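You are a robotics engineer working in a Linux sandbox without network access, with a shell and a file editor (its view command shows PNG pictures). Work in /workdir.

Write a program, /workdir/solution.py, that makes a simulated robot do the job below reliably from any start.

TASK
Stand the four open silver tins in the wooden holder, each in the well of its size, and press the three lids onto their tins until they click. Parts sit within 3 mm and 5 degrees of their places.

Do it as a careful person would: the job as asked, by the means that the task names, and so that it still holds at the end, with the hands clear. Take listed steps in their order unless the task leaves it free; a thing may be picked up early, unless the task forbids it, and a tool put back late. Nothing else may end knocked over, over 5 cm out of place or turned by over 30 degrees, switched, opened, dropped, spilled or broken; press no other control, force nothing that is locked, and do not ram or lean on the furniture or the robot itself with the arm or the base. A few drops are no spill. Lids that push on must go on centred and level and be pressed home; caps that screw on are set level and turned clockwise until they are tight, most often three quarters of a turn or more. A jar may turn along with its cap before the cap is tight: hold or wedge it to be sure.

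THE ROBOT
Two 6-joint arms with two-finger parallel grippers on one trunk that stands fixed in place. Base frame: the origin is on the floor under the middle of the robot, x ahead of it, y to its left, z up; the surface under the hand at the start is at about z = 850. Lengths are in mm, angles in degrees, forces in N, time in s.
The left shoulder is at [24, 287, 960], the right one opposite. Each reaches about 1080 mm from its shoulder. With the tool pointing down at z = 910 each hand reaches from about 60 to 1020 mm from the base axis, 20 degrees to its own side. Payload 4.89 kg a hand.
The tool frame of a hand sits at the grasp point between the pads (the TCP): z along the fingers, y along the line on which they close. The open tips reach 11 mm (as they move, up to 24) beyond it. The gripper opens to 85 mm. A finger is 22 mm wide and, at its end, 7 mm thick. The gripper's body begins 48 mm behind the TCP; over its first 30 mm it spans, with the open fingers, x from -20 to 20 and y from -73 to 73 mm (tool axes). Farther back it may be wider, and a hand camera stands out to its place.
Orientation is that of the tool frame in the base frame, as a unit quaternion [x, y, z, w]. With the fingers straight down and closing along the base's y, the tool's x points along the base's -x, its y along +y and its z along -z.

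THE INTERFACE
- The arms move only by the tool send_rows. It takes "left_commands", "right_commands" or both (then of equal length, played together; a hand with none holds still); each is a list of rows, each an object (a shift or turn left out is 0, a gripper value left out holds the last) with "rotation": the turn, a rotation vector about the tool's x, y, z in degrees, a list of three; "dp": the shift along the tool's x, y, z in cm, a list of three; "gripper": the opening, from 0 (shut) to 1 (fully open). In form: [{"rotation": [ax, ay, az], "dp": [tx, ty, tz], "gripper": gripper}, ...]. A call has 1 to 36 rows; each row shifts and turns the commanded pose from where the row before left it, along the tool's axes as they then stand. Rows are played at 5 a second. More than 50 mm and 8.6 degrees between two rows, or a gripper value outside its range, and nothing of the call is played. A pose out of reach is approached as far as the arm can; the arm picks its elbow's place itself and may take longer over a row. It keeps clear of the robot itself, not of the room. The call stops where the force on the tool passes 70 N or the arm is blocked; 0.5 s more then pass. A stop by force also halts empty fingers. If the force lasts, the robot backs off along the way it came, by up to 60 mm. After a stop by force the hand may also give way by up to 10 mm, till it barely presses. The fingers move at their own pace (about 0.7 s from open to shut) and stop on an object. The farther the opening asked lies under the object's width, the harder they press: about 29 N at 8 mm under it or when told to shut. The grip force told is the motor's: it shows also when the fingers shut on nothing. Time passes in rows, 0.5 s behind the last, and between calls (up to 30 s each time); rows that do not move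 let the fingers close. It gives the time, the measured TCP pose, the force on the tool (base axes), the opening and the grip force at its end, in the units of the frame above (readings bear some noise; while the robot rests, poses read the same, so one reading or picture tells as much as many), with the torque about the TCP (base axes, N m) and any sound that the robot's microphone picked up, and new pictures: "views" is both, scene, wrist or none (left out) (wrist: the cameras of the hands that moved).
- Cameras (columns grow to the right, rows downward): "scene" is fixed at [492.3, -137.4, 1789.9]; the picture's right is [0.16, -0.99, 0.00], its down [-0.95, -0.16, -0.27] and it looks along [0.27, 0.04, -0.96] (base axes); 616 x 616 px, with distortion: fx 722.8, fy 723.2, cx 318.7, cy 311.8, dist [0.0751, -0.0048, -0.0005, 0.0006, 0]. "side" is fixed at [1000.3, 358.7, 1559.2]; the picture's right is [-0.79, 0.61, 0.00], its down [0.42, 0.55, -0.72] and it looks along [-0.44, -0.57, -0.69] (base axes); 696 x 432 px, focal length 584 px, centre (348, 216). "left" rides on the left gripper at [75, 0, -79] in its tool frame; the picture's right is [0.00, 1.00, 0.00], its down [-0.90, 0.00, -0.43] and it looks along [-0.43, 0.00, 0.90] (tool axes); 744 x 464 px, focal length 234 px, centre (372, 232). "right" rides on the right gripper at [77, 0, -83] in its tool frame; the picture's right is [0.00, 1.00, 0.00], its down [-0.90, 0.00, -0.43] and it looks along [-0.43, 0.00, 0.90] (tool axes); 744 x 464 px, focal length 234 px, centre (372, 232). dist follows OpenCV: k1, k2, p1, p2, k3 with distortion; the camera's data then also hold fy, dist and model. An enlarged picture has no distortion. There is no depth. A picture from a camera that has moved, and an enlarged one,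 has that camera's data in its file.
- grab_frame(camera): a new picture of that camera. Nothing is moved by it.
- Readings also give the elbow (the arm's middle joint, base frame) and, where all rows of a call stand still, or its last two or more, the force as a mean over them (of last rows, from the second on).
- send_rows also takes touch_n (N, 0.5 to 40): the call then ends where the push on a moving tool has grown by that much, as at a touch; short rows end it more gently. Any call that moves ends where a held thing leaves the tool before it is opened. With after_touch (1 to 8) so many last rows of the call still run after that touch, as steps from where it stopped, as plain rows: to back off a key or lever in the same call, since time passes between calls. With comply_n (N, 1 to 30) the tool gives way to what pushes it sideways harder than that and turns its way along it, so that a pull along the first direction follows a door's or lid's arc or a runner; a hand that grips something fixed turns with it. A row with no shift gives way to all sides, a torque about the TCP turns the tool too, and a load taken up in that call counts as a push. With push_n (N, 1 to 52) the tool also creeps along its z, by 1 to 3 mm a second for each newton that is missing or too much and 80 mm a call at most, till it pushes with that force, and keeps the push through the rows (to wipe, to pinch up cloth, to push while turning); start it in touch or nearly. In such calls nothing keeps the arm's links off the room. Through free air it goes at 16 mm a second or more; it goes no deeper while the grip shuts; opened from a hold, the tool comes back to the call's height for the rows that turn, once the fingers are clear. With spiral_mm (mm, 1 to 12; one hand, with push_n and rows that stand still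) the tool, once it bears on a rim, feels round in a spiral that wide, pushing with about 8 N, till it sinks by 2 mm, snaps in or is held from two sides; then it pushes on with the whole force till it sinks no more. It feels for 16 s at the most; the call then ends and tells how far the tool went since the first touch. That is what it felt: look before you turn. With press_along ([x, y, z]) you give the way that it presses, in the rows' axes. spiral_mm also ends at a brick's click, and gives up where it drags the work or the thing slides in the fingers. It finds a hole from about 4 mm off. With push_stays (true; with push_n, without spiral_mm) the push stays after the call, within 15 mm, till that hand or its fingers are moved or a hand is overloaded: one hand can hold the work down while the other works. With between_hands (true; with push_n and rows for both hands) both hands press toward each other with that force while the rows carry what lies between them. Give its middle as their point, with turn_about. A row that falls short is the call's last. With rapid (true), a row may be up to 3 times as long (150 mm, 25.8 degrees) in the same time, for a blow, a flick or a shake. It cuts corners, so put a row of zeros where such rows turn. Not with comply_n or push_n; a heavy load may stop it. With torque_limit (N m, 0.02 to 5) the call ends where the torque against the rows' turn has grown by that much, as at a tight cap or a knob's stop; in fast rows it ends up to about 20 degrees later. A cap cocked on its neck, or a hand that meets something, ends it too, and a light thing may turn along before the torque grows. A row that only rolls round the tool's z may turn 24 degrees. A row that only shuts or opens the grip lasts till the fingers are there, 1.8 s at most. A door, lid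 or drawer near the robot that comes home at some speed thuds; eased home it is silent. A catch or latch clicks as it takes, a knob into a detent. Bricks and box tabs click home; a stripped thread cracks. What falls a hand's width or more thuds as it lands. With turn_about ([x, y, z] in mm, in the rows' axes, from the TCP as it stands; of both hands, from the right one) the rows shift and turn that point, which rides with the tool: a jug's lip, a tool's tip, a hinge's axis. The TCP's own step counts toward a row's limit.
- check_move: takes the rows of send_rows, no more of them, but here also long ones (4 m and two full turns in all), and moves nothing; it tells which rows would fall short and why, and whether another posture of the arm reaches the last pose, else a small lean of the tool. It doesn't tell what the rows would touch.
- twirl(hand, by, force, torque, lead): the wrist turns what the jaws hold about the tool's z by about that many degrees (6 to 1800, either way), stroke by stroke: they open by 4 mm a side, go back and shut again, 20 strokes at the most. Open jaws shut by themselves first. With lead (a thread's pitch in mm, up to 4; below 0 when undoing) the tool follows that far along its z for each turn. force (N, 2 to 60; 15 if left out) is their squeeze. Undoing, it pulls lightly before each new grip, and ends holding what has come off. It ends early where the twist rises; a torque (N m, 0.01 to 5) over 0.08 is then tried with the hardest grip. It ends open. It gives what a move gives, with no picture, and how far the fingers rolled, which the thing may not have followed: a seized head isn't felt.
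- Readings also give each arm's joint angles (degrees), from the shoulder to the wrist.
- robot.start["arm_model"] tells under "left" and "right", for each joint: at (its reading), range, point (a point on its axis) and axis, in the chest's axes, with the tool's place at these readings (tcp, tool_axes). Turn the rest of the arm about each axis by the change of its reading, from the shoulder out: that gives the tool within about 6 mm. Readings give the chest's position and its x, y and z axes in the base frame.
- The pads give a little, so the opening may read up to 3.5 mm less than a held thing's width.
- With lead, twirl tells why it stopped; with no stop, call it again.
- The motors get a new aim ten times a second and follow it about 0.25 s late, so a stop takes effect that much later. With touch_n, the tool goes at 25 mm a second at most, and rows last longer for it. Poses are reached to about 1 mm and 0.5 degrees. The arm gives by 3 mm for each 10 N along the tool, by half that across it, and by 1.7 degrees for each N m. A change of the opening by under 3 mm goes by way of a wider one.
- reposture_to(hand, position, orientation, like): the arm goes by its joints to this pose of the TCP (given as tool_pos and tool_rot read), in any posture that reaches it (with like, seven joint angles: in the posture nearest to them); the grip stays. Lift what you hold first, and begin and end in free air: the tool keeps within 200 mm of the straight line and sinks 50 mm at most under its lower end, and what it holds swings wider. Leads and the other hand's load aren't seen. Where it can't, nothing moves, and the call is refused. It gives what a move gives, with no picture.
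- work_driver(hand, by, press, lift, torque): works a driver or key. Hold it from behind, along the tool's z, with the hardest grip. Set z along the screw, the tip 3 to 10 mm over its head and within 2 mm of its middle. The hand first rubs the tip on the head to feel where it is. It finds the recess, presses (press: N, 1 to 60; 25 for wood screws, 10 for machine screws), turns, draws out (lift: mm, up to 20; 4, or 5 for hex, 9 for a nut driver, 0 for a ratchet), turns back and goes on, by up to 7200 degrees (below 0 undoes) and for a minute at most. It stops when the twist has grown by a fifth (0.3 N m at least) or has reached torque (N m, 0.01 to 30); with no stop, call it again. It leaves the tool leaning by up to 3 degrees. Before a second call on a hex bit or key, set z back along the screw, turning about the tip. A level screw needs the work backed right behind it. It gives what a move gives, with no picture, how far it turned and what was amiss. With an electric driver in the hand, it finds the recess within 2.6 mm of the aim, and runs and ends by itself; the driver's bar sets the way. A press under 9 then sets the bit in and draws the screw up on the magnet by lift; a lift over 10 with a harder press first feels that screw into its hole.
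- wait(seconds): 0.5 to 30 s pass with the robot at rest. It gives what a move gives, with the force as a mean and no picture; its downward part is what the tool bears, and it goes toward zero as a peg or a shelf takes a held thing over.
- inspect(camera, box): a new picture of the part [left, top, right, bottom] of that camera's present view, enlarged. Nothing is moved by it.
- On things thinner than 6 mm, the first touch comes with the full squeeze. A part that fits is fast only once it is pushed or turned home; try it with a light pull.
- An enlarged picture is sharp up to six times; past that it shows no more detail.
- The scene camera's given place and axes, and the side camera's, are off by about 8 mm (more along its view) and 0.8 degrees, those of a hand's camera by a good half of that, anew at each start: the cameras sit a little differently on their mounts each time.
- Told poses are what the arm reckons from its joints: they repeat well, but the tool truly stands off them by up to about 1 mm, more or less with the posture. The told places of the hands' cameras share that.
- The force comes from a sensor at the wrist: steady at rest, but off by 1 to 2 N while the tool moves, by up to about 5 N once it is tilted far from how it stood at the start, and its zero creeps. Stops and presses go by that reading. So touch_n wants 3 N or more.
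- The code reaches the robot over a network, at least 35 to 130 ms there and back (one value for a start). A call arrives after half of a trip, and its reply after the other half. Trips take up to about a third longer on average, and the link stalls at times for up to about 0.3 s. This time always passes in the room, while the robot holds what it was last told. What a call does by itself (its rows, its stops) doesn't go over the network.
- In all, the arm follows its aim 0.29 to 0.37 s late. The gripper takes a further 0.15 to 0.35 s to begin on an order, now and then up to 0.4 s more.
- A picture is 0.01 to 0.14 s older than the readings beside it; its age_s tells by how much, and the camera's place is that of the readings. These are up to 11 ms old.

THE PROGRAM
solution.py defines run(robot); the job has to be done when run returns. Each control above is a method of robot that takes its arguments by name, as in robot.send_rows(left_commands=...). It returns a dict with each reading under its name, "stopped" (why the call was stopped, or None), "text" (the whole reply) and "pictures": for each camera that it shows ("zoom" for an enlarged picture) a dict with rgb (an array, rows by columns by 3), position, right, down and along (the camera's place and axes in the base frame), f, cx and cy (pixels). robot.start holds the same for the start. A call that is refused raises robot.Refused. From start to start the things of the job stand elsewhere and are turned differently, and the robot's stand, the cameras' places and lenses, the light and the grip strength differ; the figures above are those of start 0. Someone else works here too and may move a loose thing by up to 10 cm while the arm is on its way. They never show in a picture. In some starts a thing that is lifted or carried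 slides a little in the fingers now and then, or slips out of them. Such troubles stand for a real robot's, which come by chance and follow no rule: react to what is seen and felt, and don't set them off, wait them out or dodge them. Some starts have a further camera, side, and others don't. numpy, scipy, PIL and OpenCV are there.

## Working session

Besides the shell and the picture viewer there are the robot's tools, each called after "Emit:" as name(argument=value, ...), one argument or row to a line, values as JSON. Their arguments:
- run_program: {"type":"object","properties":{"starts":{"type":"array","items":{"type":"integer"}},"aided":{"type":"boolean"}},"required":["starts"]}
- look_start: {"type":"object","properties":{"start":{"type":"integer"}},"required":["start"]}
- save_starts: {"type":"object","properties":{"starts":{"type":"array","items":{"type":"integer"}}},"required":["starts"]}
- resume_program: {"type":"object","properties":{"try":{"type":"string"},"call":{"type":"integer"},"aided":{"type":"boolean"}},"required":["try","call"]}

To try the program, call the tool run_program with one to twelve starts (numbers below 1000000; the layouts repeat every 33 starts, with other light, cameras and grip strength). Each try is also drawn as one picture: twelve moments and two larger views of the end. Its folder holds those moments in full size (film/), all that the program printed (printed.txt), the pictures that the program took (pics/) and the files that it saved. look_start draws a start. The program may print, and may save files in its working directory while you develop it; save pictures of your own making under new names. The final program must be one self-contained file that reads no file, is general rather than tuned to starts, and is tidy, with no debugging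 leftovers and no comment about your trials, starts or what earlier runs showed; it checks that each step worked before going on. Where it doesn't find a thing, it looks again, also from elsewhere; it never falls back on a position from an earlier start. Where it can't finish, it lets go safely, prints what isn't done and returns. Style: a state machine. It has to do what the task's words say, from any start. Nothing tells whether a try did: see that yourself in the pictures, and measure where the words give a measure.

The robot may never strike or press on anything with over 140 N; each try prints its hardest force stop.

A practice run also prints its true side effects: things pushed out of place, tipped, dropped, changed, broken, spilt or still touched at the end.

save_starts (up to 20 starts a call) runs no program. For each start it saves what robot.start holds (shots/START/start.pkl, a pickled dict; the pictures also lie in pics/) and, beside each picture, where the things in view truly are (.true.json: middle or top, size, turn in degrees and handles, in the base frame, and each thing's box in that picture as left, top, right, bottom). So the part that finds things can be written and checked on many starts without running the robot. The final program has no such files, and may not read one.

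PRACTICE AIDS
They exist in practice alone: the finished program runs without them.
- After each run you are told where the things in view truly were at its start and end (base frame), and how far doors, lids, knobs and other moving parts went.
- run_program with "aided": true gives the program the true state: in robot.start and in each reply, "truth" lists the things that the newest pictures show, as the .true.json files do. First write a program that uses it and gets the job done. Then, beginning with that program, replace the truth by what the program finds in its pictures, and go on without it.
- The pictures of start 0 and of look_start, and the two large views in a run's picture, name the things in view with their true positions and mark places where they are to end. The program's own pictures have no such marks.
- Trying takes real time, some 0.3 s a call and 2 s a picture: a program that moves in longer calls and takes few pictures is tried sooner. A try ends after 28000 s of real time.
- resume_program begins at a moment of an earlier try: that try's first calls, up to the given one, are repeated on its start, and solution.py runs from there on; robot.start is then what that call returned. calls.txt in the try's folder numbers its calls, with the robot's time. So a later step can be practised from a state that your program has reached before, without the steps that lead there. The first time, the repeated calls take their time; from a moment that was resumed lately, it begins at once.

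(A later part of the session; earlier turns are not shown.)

View /workdir/pics/b.png

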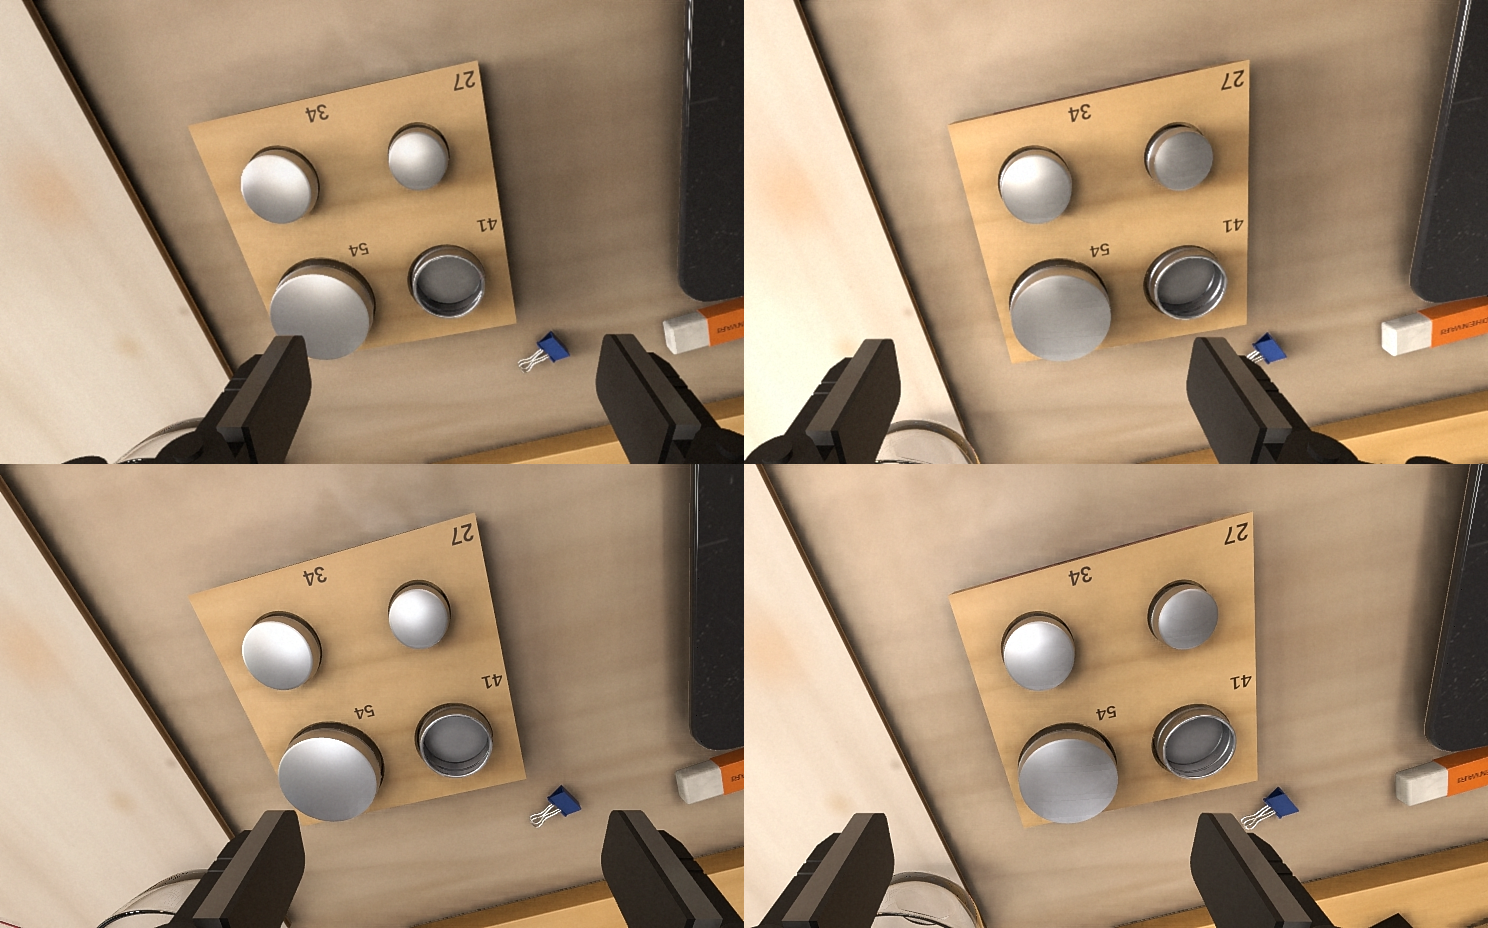

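```bash
cd /workdir && sed -n 112,165p runs/038_start168/calls.txt | tr '\n' ';' ; cat > solution.py <<'E'
def run(robot):
    print(robot.start.get("heard"))
    for t in robot.grab_frame(camera="scene")["truth"]:
        if "tin" in str(t.get("name", t)) or "lid" in str(t.get("name", t)):
            print(t)
E
```

```text
112 188.9 s send_rows;113 192.7 s send_rows;114 194.3 s send_rows;115 196.1 s send_rows;116 197.5 s send_rows;117 199.1 s send_rows;118 199.3 s inspect;119 203.6 s send_rows;120 206.3 s send_rows;121 206.4 s inspect;122 208.0 s send_rows;123 208.2 s inspect;124 212.5 s send_rows;125 213.9 s send_rows;126 214.0 s inspect;127 215.7 s send_rows;128 218.1 s send_rows;129 220.3 s send_rows;130 220.5 s inspect;131 222.6 s send_rows;132 225.2 s send_rows;133 225.3 s inspect;134 226.1 s inspect;135 227.5 s send_rows;136 227.6 s inspect;137 229.5 s send_rows;138 231.3 s send_rows;139 234.7 s send_rows;140 237.7 s send_rows;141 240.2 s send_rows;142 241.9 s send_rows;143 243.4 s send_rows;144 245.2 s send_rows;145 245.3 s inspect;146 246.8 s send_rows;147 248.6 s send_rows;148 254.4 s send_rows;149 256.3 s send_rows;150 258.3 s send_rows;151 258.4 s inspect;152 260.0 s send_rows;153 260.2 s inspect;154 264.7 s send_rows;155 268.8 s send_rows;156 270.2 s send_rows;157 270.3 s inspect;158 271.9 s send_rows;159 274.3 s send_rows;160 276.8 s send_rows;161 276.9 s inspect;162 278.9 s send_rows;163 280.9 s send_rows;164 282.4 s send_rows;165 282.5 s inspect;
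```

Emit:
resume_program(
  try="038_start168",
  call=214,
  aided=true,
)

```text
start 168: the program ran to its end; ended at 376 s after 1 calls; force stops 0; side effects: none; picture: runs/039_start168/film.png
truly, at the start (base frame, mm): tiny silver tin middle [666.0, -46.0, 873.0], turned -152.0 degrees; small silver tin middle [801.0, -57.0, 873.0], turned -94.0 degrees; silver disc tin middle [731.0, -35.0, 871.0], turned -109.0 degrees; large silver tin middle [771.0, -165.0, 874.0], turned 119.0 degrees; tiny silver lid middle [640.0, 45.0, 855.0], turned -90.0 degrees; small silver lid middle [627.0, 101.0, 855.0], turned -46.0 degrees; large silver lid middle [632.0, 204.0, 855.0], turned -97.0 degrees; pick-up magnet middle [640.0, 270.0, 872.0], turned -90.0 degrees; kitchen scale tare button middle [664.0, 345.0, 869.0], slid to -0.0 (shut 0.0, open 2.0); glass bowl middle [666.0, -267.0, 890.0], turned -94.0 degrees; small binder clip lever middle [669.0, -277.0, 879.0], turned to -0.0 degrees (shut 0.0, open 160.0); small binder clip jaw middle [665.0, -272.0, 874.0], turned to -0.0 degrees (shut 0.0, open 38.0); small binder clip middle [665.0, -272.0, 872.0], turned -113.0 degrees; small binder clip lever middle [669.0, -277.0, 876.0], turned to -0.0 degrees (shut 0.0, open 160.0); small binder clip jaw middle [685.0, -282.0, 879.0], turned to -0.0 degrees (shut 0.0, open 38.0); small binder clip middle [685.0, -282.0, 877.0], turned 73.0 degrees
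truly, at the end (base frame, mm): tiny silver tin middle [741.0, 181.0, 874.0], turned -133.0 degrees; small silver tin middle [740.0, 110.0, 874.0], turned -84.0 degrees; silver disc tin middle [811.0, 183.0, 873.0], turned -89.0 degrees; large silver tin middle [812.0, 110.0, 876.0], turned 149.0 degrees; tiny silver lid middle [741.0, 181.0, 881.0], turned -41.0 degrees; small silver lid middle [740.0, 110.0, 881.0], turned -76.0 degrees; large silver lid middle [812.0, 110.0, 885.0], turned -77.0 degrees; kitchen scale tare button middle [664.0, 345.0, 869.0], slid to -0.0 (shut 0.0, open 2.0); pick-up magnet middle [640.0, 270.0, 872.0], turned -90.0 degrees; glass bowl middle [666.0, -267.0, 890.0], turned -94.0 degrees; small binder clip lever middle [669.0, -277.0, 879.0], turned to -0.0 degrees (shut 0.0, open 160.0); small binder clip lever middle [669.0, -277.0, 876.0], turned to -0.0 degrees (shut 0.0, open 160.0); cell tester test button middle [690.0, 544.0, 876.0], slid to -0.0 (shut 0.0, open 5.0); small binder clip jaw middle [665.0, -272.0, 874.0], turned to -0.0 degrees (shut 0.0, open 38.0); small binder clip middle [665.0, -272.0, 872.0], turned -113.0 degrees; cell tester middle [669.0, 575.0, 862.0], turned -90.0 degrees
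truly, parts that move: kitchen scale tare button slides from 0 (shut) to 2 (open) mm: -0 at the start, -0 to -0 on the way, -0 at the end; small binder clip lever turns from 0 (shut) to 160 (open) degrees: -0 at the start, -0 to -0 on the way, -0 at the end; small binder clip jaw turns from 0 (shut) to 38 (open) degrees: -0 at the start, -0 to -0 on the way, -0 at the end; small binder clip lever turns from 0 (shut) to 160 (open) degrees: -0 at the start, -0 to -0 on the way, -0 at the end; small binder clip jaw turns from 0 (shut) to 38 (open) degrees: -0 at the start, -0 to -0 on the way, -0 at the end; small binder clip jaw turns from 0 (shut) to 38 (open) degrees: -0 at the start, -0 to -0 on the way, -0 at the end; cell tester spring contact slides from 0 (shut) to 1 (open) mm: -0 at the start, -0 to -0 on the way, -0 at the end; cell tester test button slides from 0 (shut) to 5 (open) mm: -0 at the start, -0 to -0 on the way, -0 at the end
None
{'name': 'tiny silver tin', 'centre': [741.0, 181.0, 874.0], 'size': [27.0, 27.0, 21.0], 'yaw': -133.0, 'tilt': 0, 'foot_top_z': [863.0, 885.0]}
{'name': 'small silver tin', 'centre': [740.0, 110.0, 874.0], 'size': [33.0, 33.0, 21.0], 'yaw': -84.0, 'tilt': 0, 'foot_top_z': [863.0, 885.0]}
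{'name': 'silver disc tin', 'centre': [811.0, 183.0, 873.0], 'size': [40.0, 40.0, 19.0], 'yaw': -89.0, 'tilt': 0, 'foot_top_z': [863.0, 882.0]}
{'name': 'large silver tin', 'centre': [812.0, 110.0, 876.0], 'size': [54.0, 54.0, 24.0], 'yaw': 149.0, 'tilt': 0, 'foot_top_z': [863.0, 888.0]}
{'name': 'tiny silver lid', 'centre': [741.0, 181.0, 881.0], 'size': [30.0, 30.0, 10.0], 'yaw': -41.0, 'tilt': 0, 'foot_top_z': [876.0, 886.0]}
{'name': 'small silver lid', 'centre': [740.0, 110.0, 881.0], 'size': [36.0, 36.0, 10.0], 'yaw': -76.0, 'tilt': 0, 'foot_top_z': [876.0, 886.0]}
{'name': 'large silver lid', 'centre': [812.0, 110.0, 885.0], 'size': [57.0, 57.0, 10.0], 'yaw': -77.0, 'tilt': 0, 'foot_top_z': [880.0, 890.0]}
```

```bash
cd /workdir && cat > solution.py <<'E'
def run(robot):
    print(robot.start["text"][:900])
    for t in robot.grab_frame(camera="scene")["truth"]:
        if "large" in t["name"]:
            print(t)
E
```

```text
(no output)
```

Emit:
resume_program(
  try="038_start168",
  call=148,
  aided=true,
)

```text
start 168: the program ran to its end; ended at 255 s after 1 calls; force stops 0; side effects: large tin lid is still touched; picture: runs/040_start168/film.png
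truly, at the start (base frame, mm): tiny silver tin middle [666.0, -46.0, 873.0], turned -152.0 degrees; small silver tin middle [801.0, -57.0, 873.0], turned -94.0 degrees; silver disc tin middle [731.0, -35.0, 871.0], turned -109.0 degrees; large silver tin middle [771.0, -165.0, 874.0], turned 119.0 degrees; tiny silver lid middle [640.0, 45.0, 855.0], turned -90.0 degrees; small silver lid middle [627.0, 101.0, 855.0], turned -46.0 degrees; large silver lid middle [632.0, 204.0, 855.0], turned -97.0 degrees; pick-up magnet middle [640.0, 270.0, 872.0], turned -90.0 degrees; kitchen scale tare button middle [664.0, 345.0, 869.0], slid to -0.0 (shut 0.0, open 2.0); glass bowl middle [666.0, -267.0, 890.0], turned -94.0 degrees; small binder clip lever middle [669.0, -277.0, 879.0], turned to -0.0 degrees (shut 0.0, open 160.0); small binder clip jaw middle [665.0, -272.0, 874.0], turned to -0.0 degrees (shut 0.0, open 38.0); small binder clip middle [665.0, -272.0, 872.0], turned -113.0 degrees; small binder clip lever middle [669.0, -277.0, 876.0], turned to -0.0 degrees (shut 0.0, open 160.0); small binder clip jaw middle [685.0, -282.0, 879.0], turned to -0.0 degrees (shut 0.0, open 38.0); small binder clip middle [685.0, -282.0, 877.0], turned 73.0 degrees
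truly, at the end (base frame, mm): tiny silver tin middle [740.0, 183.0, 874.0], turned -133.0 degrees; small silver tin middle [740.0, 110.0, 874.0], turned -84.0 degrees; silver disc tin middle [811.0, 183.0, 873.0], turned -89.0 degrees; large silver tin middle [812.0, 109.0, 875.0], turned 149.0 degrees; tiny silver lid middle [640.0, 45.0, 855.0], turned -90.0 degrees; small silver lid middle [627.0, 101.0, 855.0], turned -46.0 degrees; large silver lid middle [812.0, 110.0, 885.0], turned -77.0 degrees; wooden disc holder middle [775.0, 145.0, 861.0], turned -90.0 degrees; blue binder clip lever middle [891.0, 225.0, 855.0], turned to -0.0 degrees (shut 0.0, open 160.0); blue binder clip lever middle [891.0, 225.0, 852.0], turned to -0.0 degrees (shut 0.0, open 160.0); blue binder clip jaw middle [883.0, 240.0, 856.0], turned to -0.0 degrees (shut 0.0, open 38.0); glass bowl middle [916.0, -8.0, 890.0], turned -94.0 degrees; pick-up magnet middle [640.0, 270.0, 872.0], turned -90.0 degrees; plywood base board middle [795.0, -136.0, 856.0], turned -89.0 degrees; eraser middle [885.0, 345.0, 856.0], turned -82.0 degrees; large binder clip middle [1004.0, 305.0, 877.0], turned -60.0 degrees
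truly, parts that move: kitchen scale tare button slides from 0 (shut) to 2 (open) mm: -0 at the start, -0 to -0 on the way, -0 at the end; small binder clip lever turns from 0 (shut) to 160 (open) degrees: -0 at the start, -0 to -0 on the way, -0 at the end; small binder clip jaw turns from 0 (shut) to 38 (open) degrees: -0 at the start, -0 to -0 on the way, -0 at the end; small binder clip lever turns from 0 (shut) to 160 (open) degrees: -0 at the start, -0 to -0 on the way, -0 at the end; small binder clip jaw turns from 0 (shut) to 38 (open) degrees: -0 at the start, -0 to -0 on the way, -0 at the end; small binder clip jaw turns from 0 (shut) to 38 (open) degrees: -0 at the start, -0 to -0 on the way, -0 at the end; cell tester spring contact slides from 0 (shut) to 1 (open) mm: -0 at the start, -0 to -0 on the way, -0 at the end; cell tester test button slides from 0 (shut) to 5 (open) mm: -0 at the start, -0 to -0 on the way, -0 at the end
clock: 254.4
left_tool_pos: [811.9, 109.5, 913.7]
left_tool_rot: [0.116, 0.993, -0.002, 0.003]
left_ft_force: [-1.0, -0.3, 3.6]
left_ft_torque: [0.05, 0.06, 0.02]
left_width: 0.0
left_gripper_force: 10.1
left_joint angles: [12.9, 48.5, 0.0, 54.3, 103.2, 89.8, -0.4]
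left_elbow: [368.9, 342.0, 1242.2]
right_tool_pos: [419.5, -428.9, 1100.9]
right_tool_rot: [0.001, 1.0, -0.002, 0.001]
right_ft_force: [0.0, -0.5, 0.9]
right_ft_torque: [0.03, 0.0, -0.02]
right_width: 85.1
right_gripper_force: 0.0
right_joint angles: [-23.1, -21.8, 0.0, 113.6, 91.9, 90.2, -23.1]
right_elbow: [-82.8, -351.0, 1354.0]
left joints allow a turn about the tool's z of: [170.0, -170.0]
chest position: [-0.0, -0.2, 960.1]
chest axes: [[1.0, 0.0, 0.0001], [0.0, 1.0, 0.0], [-0.0001, 0.0, 1.0]]
stopped in row 26 (left hand): the force on the tool changed by as much as was asked; the commanded pose now lies on the row's li
{'name': 'large silver tin', 'centre': [812.0, 110.0, 875.0], 'size': [54.0, 54.0, 24.0], 'yaw': 149.0, 'tilt': 0, 'foot_top_z': [863.0, 887.0]}
{'name': 'large silver lid', 'centre': [812.0, 110.0, 885.0], 'size': [57.0, 57.0, 10.0], 'yaw': -77.0, 'tilt': 0, 'foot_top_z': [880.0, 890.0]}
{'name': 'large binder clip', 'centre': [1004.0, 305.0, 877.0], 'size': [32.0, 20.0, 14.0], 'yaw': -60.0, 'tilt': 4, 'foot_top_z': [869.0, 884.0]}
```

```bash
cd /workdir; cat exp/ev.sh; ls runs | tail -30 | tr '\n' ' '; grep -h -i -E "snap|proud|press" runs/037_start198/printed.txt | head -20
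```

```text
#!/bin/bash
# events with look numbers: ev.sh RUN
awk '/^   look/{n=$2} /^   DROP/{print n,$0} /^   plan/{print n,$0} /^   study/{print n,$0} /^[a-zA-Z]/{print n,$0} /^== (turn_over|press)/{print n,$0}' runs/$1/dev.txt | sed "s/np.float64//g; s/array//g; s/  */ /g; s/'//g; s/(\[/[/g; s/\])/]/g" | grep -v "test drop" | cut -c1-${2:-170}
034_start163 034_start164 034_start165 034_start174 034_start177 035_start165 035_start198 035_start231 035_start264 035_start297 035_start99 036_start99 037_start198 037_start264 037_start330 037_start363 038_start166 038_start167 038_start168 038_start169 038_start170 038_start171 038_start172 038_start173 038_start175 038_start176 038_start178 038_start179 039_start168 040_start168 
```

```bash
cd /workdir && cat > solution.py <<'E'
def run(robot):
    t = robot.start["text"]
    print(robot.start.get("heard"), robot.start["left_tool_pos"], robot.start["left_ft_force"], robot.start["left_width"])
    print(t[t.find("chest axes"):][:900])
    for t in robot.grab_frame(camera="scene")["truth"]:
        if "large silver" in t["name"]:
            print(t)
E
```

```text
(no output)
```

Emit:
resume_program(
  try="038_start168",
  call=140,
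  aided=true,
)

```text
start 168: the program ran to its end; ended at 238 s after 1 calls; force stops 0; side effects: large tin lid is still touched; picture: runs/041_start168/film.png
truly, at the start (base frame, mm): tiny silver tin middle [666.0, -46.0, 873.0], turned -152.0 degrees; small silver tin middle [801.0, -57.0, 873.0], turned -94.0 degrees; silver disc tin middle [731.0, -35.0, 871.0], turned -109.0 degrees; large silver tin middle [771.0, -165.0, 874.0], turned 119.0 degrees; tiny silver lid middle [640.0, 45.0, 855.0], turned -90.0 degrees; small silver lid middle [627.0, 101.0, 855.0], turned -46.0 degrees; large silver lid middle [632.0, 204.0, 855.0], turned -97.0 degrees; pick-up magnet middle [640.0, 270.0, 872.0], turned -90.0 degrees; kitchen scale tare button middle [664.0, 345.0, 869.0], slid to -0.0 (shut 0.0, open 2.0); glass bowl middle [666.0, -267.0, 890.0], turned -94.0 degrees; small binder clip lever middle [669.0, -277.0, 879.0], turned to -0.0 degrees (shut 0.0, open 160.0); small binder clip jaw middle [665.0, -272.0, 874.0], turned to -0.0 degrees (shut 0.0, open 38.0); small binder clip middle [665.0, -272.0, 872.0], turned -113.0 degrees; small binder clip lever middle [669.0, -277.0, 876.0], turned to -0.0 degrees (shut 0.0, open 160.0); small binder clip jaw middle [685.0, -282.0, 879.0], turned to -0.0 degrees (shut 0.0, open 38.0); small binder clip middle [685.0, -282.0, 877.0], turned 73.0 degrees
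truly, at the end (base frame, mm): tiny silver tin middle [740.0, 183.0, 874.0], turned -133.0 degrees; small silver tin middle [740.0, 110.0, 874.0], turned -84.0 degrees; silver disc tin middle [811.0, 183.0, 873.0], turned -89.0 degrees; large silver tin middle [812.0, 110.0, 875.0], turned 149.0 degrees; tiny silver lid middle [640.0, 45.0, 855.0], turned -90.0 degrees; small silver lid middle [627.0, 101.0, 855.0], turned -46.0 degrees; large silver lid middle [812.0, 110.0, 884.0], turned -77.0 degrees; wooden disc holder middle [775.0, 145.0, 861.0], turned -90.0 degrees; blue binder clip lever middle [891.0, 225.0, 855.0], turned to -0.0 degrees (shut 0.0, open 160.0); blue binder clip lever middle [891.0, 225.0, 852.0], turned to -0.0 degrees (shut 0.0, open 160.0); blue binder clip jaw middle [883.0, 240.0, 856.0], turned to -0.0 degrees (shut 0.0, open 38.0); glass bowl middle [916.0, -8.0, 890.0], turned -94.0 degrees; pick-up magnet middle [640.0, 270.0, 872.0], turned -90.0 degrees; eraser middle [885.0, 345.0, 856.0], turned -82.0 degrees; plywood base board middle [795.0, -136.0, 856.0], turned -89.0 degrees; large binder clip middle [1004.0, 305.0, 877.0], turned -60.0 degrees
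truly, parts that move: kitchen scale tare button slides from 0 (shut) to 2 (open) mm: -0 at the start, -0 to -0 on the way, -0 at the end; small binder clip lever turns from 0 (shut) to 160 (open) degrees: -0 at the start, -0 to -0 on the way, -0 at the end; small binder clip jaw turns from 0 (shut) to 38 (open) degrees: -0 at the start, -0 to -0 on the way, -0 at the end; small binder clip lever turns from 0 (shut) to 160 (open) degrees: -0 at the start, -0 to -0 on the way, -0 at the end; small binder clip jaw turns from 0 (shut) to 38 (open) degrees: -0 at the start, -0 to -0 on the way, -0 at the end; small binder clip jaw turns from 0 (shut) to 38 (open) degrees: -0 at the start, -0 to -0 on the way, -0 at the end; cell tester spring contact slides from 0 (shut) to 1 (open) mm: -0 at the start, -0 to -0 on the way, -0 at the end; cell tester test button slides from 0 (shut) to 5 (open) mm: -0 at the start, -0 to -0 on the way, -0 at the end
None [811.5, 110.0, 897.8] [-0.2, -0.4, 11.2] 56.8
chest axes: [[1.0, 0.0, 0.0003], [0.0, 1.0, 0.0], [-0.0003, 0.0, 1.0]]
{'name': 'large silver tin', 'centre': [812.0, 110.0, 875.0], 'size': [54.0, 54.0, 24.0], 'yaw': 149.0, 'tilt': 0, 'foot_top_z': [863.0, 887.0]}
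{'name': 'large silver lid', 'centre': [812.0, 110.0, 884.0], 'size': [57.0, 57.0, 10.0], 'yaw': -77.0, 'tilt': 0, 'foot_top_z': [880.0, 889.0]}
```

```bash
cd /workdir && cat src/dev.py | head -70; grep -n -A8 "== press" runs/037_start198/dev.txt | cut -c1-200 | head -50
```

```text
# ---- development logger
import pickle as _pk, traceback as _tb
np.set_printoptions(precision=1, suppress=True, linewidth=200)
_LOG=[]; _J=[None]; _TR={}
def _wrap_state(name):
    f=getattr(Job,name)
    def g(self):
        _J[0]=self; self._state=name
        print(f'== {name} {self.kind} t={getattr(self.robot,"_t",0)} n={getattr(self.robot,"_n",0)}')
        return f(self)
    setattr(Job,name,g)
for _s in State:
    if _s is not State.DONE: _wrap_state(_s.name.lower())
_look=Arm.look
def _look2(self,target,extent):
    v=_look(self,target,extent); pic=self._pic
    _LOG.append(dict(state=_J[0]._state,kind=str(_J[0].kind),hand=self.name,jpg=cv2.imencode('.png',pic['rgb'])[1],f=pic['f'],cx=pic['cx'],cy=pic['cy'],origin=v.origin,axes=v.axes,tint=self.table_tint,position=self.position,rotation=self.rotation,width=self.width,target=target,extent=extent,truth=dict(_TR),held=self.held and (self.held.centre,self.held.axis)))
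    print('   look',len(_LOG)-1,self.name,self.position)
    return v
Arm.look=_look2
_picture=Arm.picture
def _picture2(self,*a):
    self._pic=_picture(self,*a); return self._pic
Arm.picture=_picture2
_cal=Arm.calibrate
def _cal2(self):
    try: _cal(self); print('   cal',self.name,self.camera_at-CAMERA_AT,np.degrees(Rotation.from_matrix(CAMERA_AXES.T@self.camera_axes).as_rotvec()).round(2).tolist(),round(self.table_tint,2))
    except Setback as e: print('   cal failed',e); raise
    finally:
        pic=self._pic; _LOG.append(dict(state='cal',kind='',hand=self.name,jpg=cv2.imencode('.png',pic['rgb'])[1],f=pic['f'],cx=pic['cx'],cy=pic['cy']))
Arm.calibrate=_cal2
_fd=fit_disc
_tk=Arm.take
def _tk2(self,part,grasp):
    if part.centre[2]>1000: print('   handover',part.centre,'tilt %.1f'%part.tilt)
    _tk(self,part,grasp)
Arm.take=_tk2
def fit_disc(views,centre,radius,spans,*a,**k):
    d=_fd(views,centre,radius,spans,*a,**k)
    if len(views)==1: print('   disc',d and (d.centre-centre,'r %.2f/%.2f sh %.2f'%(d.radius,radius,d.share),d.centre))
    return d
_fh=fit_holder
def fit_holder(views,holder,spans):
    h=_fh(views,holder,spans); print('   holder',h and (h.centre,round(h.yaw,2))); return h
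_pm=plan_move
def plan_move(arms,part,goal,obs):
    p=_pm(arms,part,goal,obs); print('   plan',part.centre,'tilt %.0f brg %.0f'%(part.tilt,bearing(part.axis)),p and (p.arm.name,p.grasp.position,round(float(p.grasp.yaw)),round(float(p.grasp.lean)),p.release.position,round(float(p.release.yaw)),round(float(p.release.lean)),p.route.name,round(float(p.cost),1))); return p
_up=Scene.update
def _up2(self,views):
    _up(self,views); print('   scene',[(str(k),p.centre.round().astype(int).tolist(),round(p.tilt),round(float(p.misfit),1)) for k,p in self.parts().items()],'n',len(self.sightings),'bowls',[b[:2].tolist() for b in self.bowls])
Scene.update=_up2
_wt=way_to
def way_to(arm,target):
    w=_wt(arm,target)
    if len(w)>2: print('   bent way',[(p.position,round(float(p.yaw)),round(float(p.lean))) for p in w])
    return w
_sp=study_part
def study_part(views,kinds,place,others):
    p=_sp(views,kinds,place,others); print('   study',place,p and (str(p.kind),p.centre,round(p.tilt),round(bearing(p.axis)),round(float(p.misfit),2))); return p
_ft=Sighting.fitted
def _ft2(self,fit,kind,others):
    new=(fit,kind) not in self.fits; p=_ft(self,fit,kind,others)
    if new: print('   fit',fit.__name__,kind,self.place,p.centre,round(p.tilt),round(float(p.misfit),2))
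    return p
Sighting.fitted=_ft2
_rp=Arm.rim_patterns
def _rp2(self,shifts,tilts):
    p=_rp(self,shifts,tilts)
183:== press large lid t=314.6 n=183
184-   call 186 right {'touch_n': 30} [916.9, -39.4, 914.6] F [-1.4, -0.8, 3.6] w 0.0  stopped in row 29 (right hand): the force on the tool change []
185-== choose large lid t=326.6 n=187
186-== locate small lid t=326.6 n=187
187-   look 55 right [727.5  -0.9 994. ]
188-   look 56 right [756.1 -79.2 995.1]
189-   scene [('tiny tin', [839, 32, 874], 0, 0.0), ('small tin', [840, -42, 874], 0, 0.1), ('medium tin', [911, 30, 873], 0, 0.0), ('large lid', [912, -40, 884], 0, 0.0), ('small lid', [742, -39, 855
190-== pick small lid t=330.5 n=191
191-   plan [741.8 -39.3 855. ] tilt 0 brg 0 ('right', array([741.8, -39.3, 875.1]), 30, 0, array([838.3, -40.2, 900.6]), 0, 0, 'TO_GOAL', 5.8)
--
208:== press small lid t=364.0 n=212
209-   call 215 right {'touch_n': 30} [839.9, -41.3, 909.3] F [-1.6, -0.7, 3.9] w 0.0  stopped in row 28 (right hand): the force on the tool change []
210-== choose small lid t=375.9 n=216
211-== locate tiny lid t=375.9 n=216
212-   look 62 right [728.4 -65.4 994.9]
213-   look 63 right [ 750.  -146.3  994. ]
214-   holder None
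215-   scene [('tiny tin', [839, 32, 874], 0, 0.0), ('medium tin', [911, 30, 873], 0, 0.0), ('large lid', [912, -40, 884], 0, 0.0), ('small lid', [840, -42, 880], 0, 0.0), ('tiny lid', [740, -105, 855
216-== pick tiny lid t=379.4 n=220
--
234:== press tiny lid t=418.9 n=242
235-   call 245 left {'touch_n': 30} [850.2, 28.1, 909.1] F [-1.0, 0.5, 4.4] w 0.0  stopped in row 29 (left hand): the force on the tool changed []
236-== choose tiny lid t=431.0 n=246
237-== inspect tiny lid t=431.0 n=246
238-   look 69 left [ 871.7   40.8 1001.3]
239-   look 70 left [838.8 -36.3 999.4]
240-   holder (array([875. ,  -4.1, 872. ]), np.float64(-0.21))
241-   scene [('medium tin', [911, 31, 873], 0, 0.3), ('large lid', [911, -40, 884], 0, 0.1), ('small lid', [839, -41, 880], 0, 0.0), ('tiny lid', [840, 32, 880], 0, 0.0)] n 29 bowls [[768.0, -410.0],
242-== finish tiny lid t=434.3 n=250
```

Emit:
resume_program(
  try="038_start168",
  call=139,
  aided=true,
)

```text
start 168: the program ran to its end; ended at 235 s after 1 calls; force stops 0; side effects: large tin lid is still touched; picture: runs/042_start168/film.png
truly, at the start (base frame, mm): tiny silver tin middle [666.0, -46.0, 873.0], turned -152.0 degrees; small silver tin middle [801.0, -57.0, 873.0], turned -94.0 degrees; silver disc tin middle [731.0, -35.0, 871.0], turned -109.0 degrees; large silver tin middle [771.0, -165.0, 874.0], turned 119.0 degrees; tiny silver lid middle [640.0, 45.0, 855.0], turned -90.0 degrees; small silver lid middle [627.0, 101.0, 855.0], turned -46.0 degrees; large silver lid middle [632.0, 204.0, 855.0], turned -97.0 degrees; pick-up magnet middle [640.0, 270.0, 872.0], turned -90.0 degrees; kitchen scale tare button middle [664.0, 345.0, 869.0], slid to -0.0 (shut 0.0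, open 2.0); glass bowl middle [666.0, -267.0, 890.0], turned -94.0 degrees; small binder clip lever middle [669.0, -277.0, 879.0], turned to -0.0 degrees (shut 0.0, open 160.0); small binder clip jaw middle [665.0, -272.0, 874.0], turned to -0.0 degrees (shut 0.0, open 38.0); small binder clip middle [665.0, -272.0, 872.0], turned -113.0 degrees; small binder clip lever middle [669.0, -277.0, 876.0], turned to -0.0 degrees (shut 0.0, open 160.0); small binder clip jaw middle [685.0, -282.0, 879.0], turned to -0.0 degrees (shut 0.0, open 38.0); small binder clip middle [685.0, -282.0, 877.0], turned 73.0 degrees
truly, at the end (base frame, mm): tiny silver tin middle [740.0, 183.0, 874.0], turned -133.0 degrees; small silver tin middle [740.0, 110.0, 874.0], turned -84.0 degrees; silver disc tin middle [811.0, 183.0, 873.0], turned -89.0 degrees; large silver tin middle [812.0, 110.0, 876.0], turned 149.0 degrees; tiny silver lid middle [640.0, 45.0, 855.0], turned -90.0 degrees; small silver lid middle [627.0, 101.0, 855.0], turned -46.0 degrees; large silver lid middle [812.0, 110.0, 885.0], turned -76.0 degrees; wooden disc holder middle [775.0, 145.0, 861.0], turned -90.0 degrees; blue binder clip lever middle [891.0, 225.0, 855.0], turned to -0.0 degrees (shut 0.0, open 160.0); blue binder clip lever middle [891.0, 225.0, 852.0], turned to -0.0 degrees (shut 0.0, open 160.0); blue binder clip jaw middle [883.0, 240.0, 856.0], turned to -0.0 degrees (shut 0.0, open 38.0); glass bowl middle [916.0, -8.0, 890.0], turned -94.0 degrees; pick-up magnet middle [640.0, 270.0, 872.0], turned -90.0 degrees; plywood base board middle [795.0, -136.0, 856.0], turned -89.0 degrees; eraser middle [885.0, 345.0, 856.0], turned -82.0 degrees; large binder clip middle [1004.0, 305.0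, 877.0], turned -60.0 degrees
truly, parts that move: kitchen scale tare button slides from 0 (shut) to 2 (open) mm: -0 at the start, -0 to -0 on the way, -0 at the end; small binder clip lever turns from 0 (shut) to 160 (open) degrees: -0 at the start, -0 to -0 on the way, -0 at the end; small binder clip jaw turns from 0 (shut) to 38 (open) degrees: -0 at the start, -0 to -0 on the way, -0 at the end; small binder clip lever turns from 0 (shut) to 160 (open) degrees: -0 at the start, -0 to -0 on the way, -0 at the end; small binder clip jaw turns from 0 (shut) to 38 (open) degrees: -0 at the start, -0 to -0 on the way, -0 at the end; small binder clip jaw turns from 0 (shut) to 38 (open) degrees: -0 at the start, -0 to -0 on the way, -0 at the end; cell tester spring contact slides from 0 (shut) to 1 (open) mm: -0 at the start, -0 to -0 on the way, -0 at the end; cell tester test button slides from 0 (shut) to 5 (open) mm: -0 at the start, -0 to -0 on the way, -0 at the end
None [811.7, 109.7, 901.7] [-0.6, 0.0, 1.2] 56.4
chest axes: [[1.0, 0.0, 0.0], [0.0, 1.0, 0.0], [0.0, 0.0, 1.0]]
stopped in row 14 (left hand): the force on the tool changed by as much as was asked; the commanded pose now lies on the row's line, as far along as the tool got
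{'name': 'large silver tin', 'centre': [812.0, 110.0, 876.0], 'size': [54.0, 54.0, 24.0], 'yaw': 149.0, 'tilt': 0, 'foot_top_z': [863.0, 888.0]}
{'name': 'large silver lid', 'centre': [812.0, 110.0, 885.0], 'size': [57.0, 57.0, 10.0], 'yaw': -76.0, 'tilt': 0, 'foot_top_z': [880.0, 890.0]}
```

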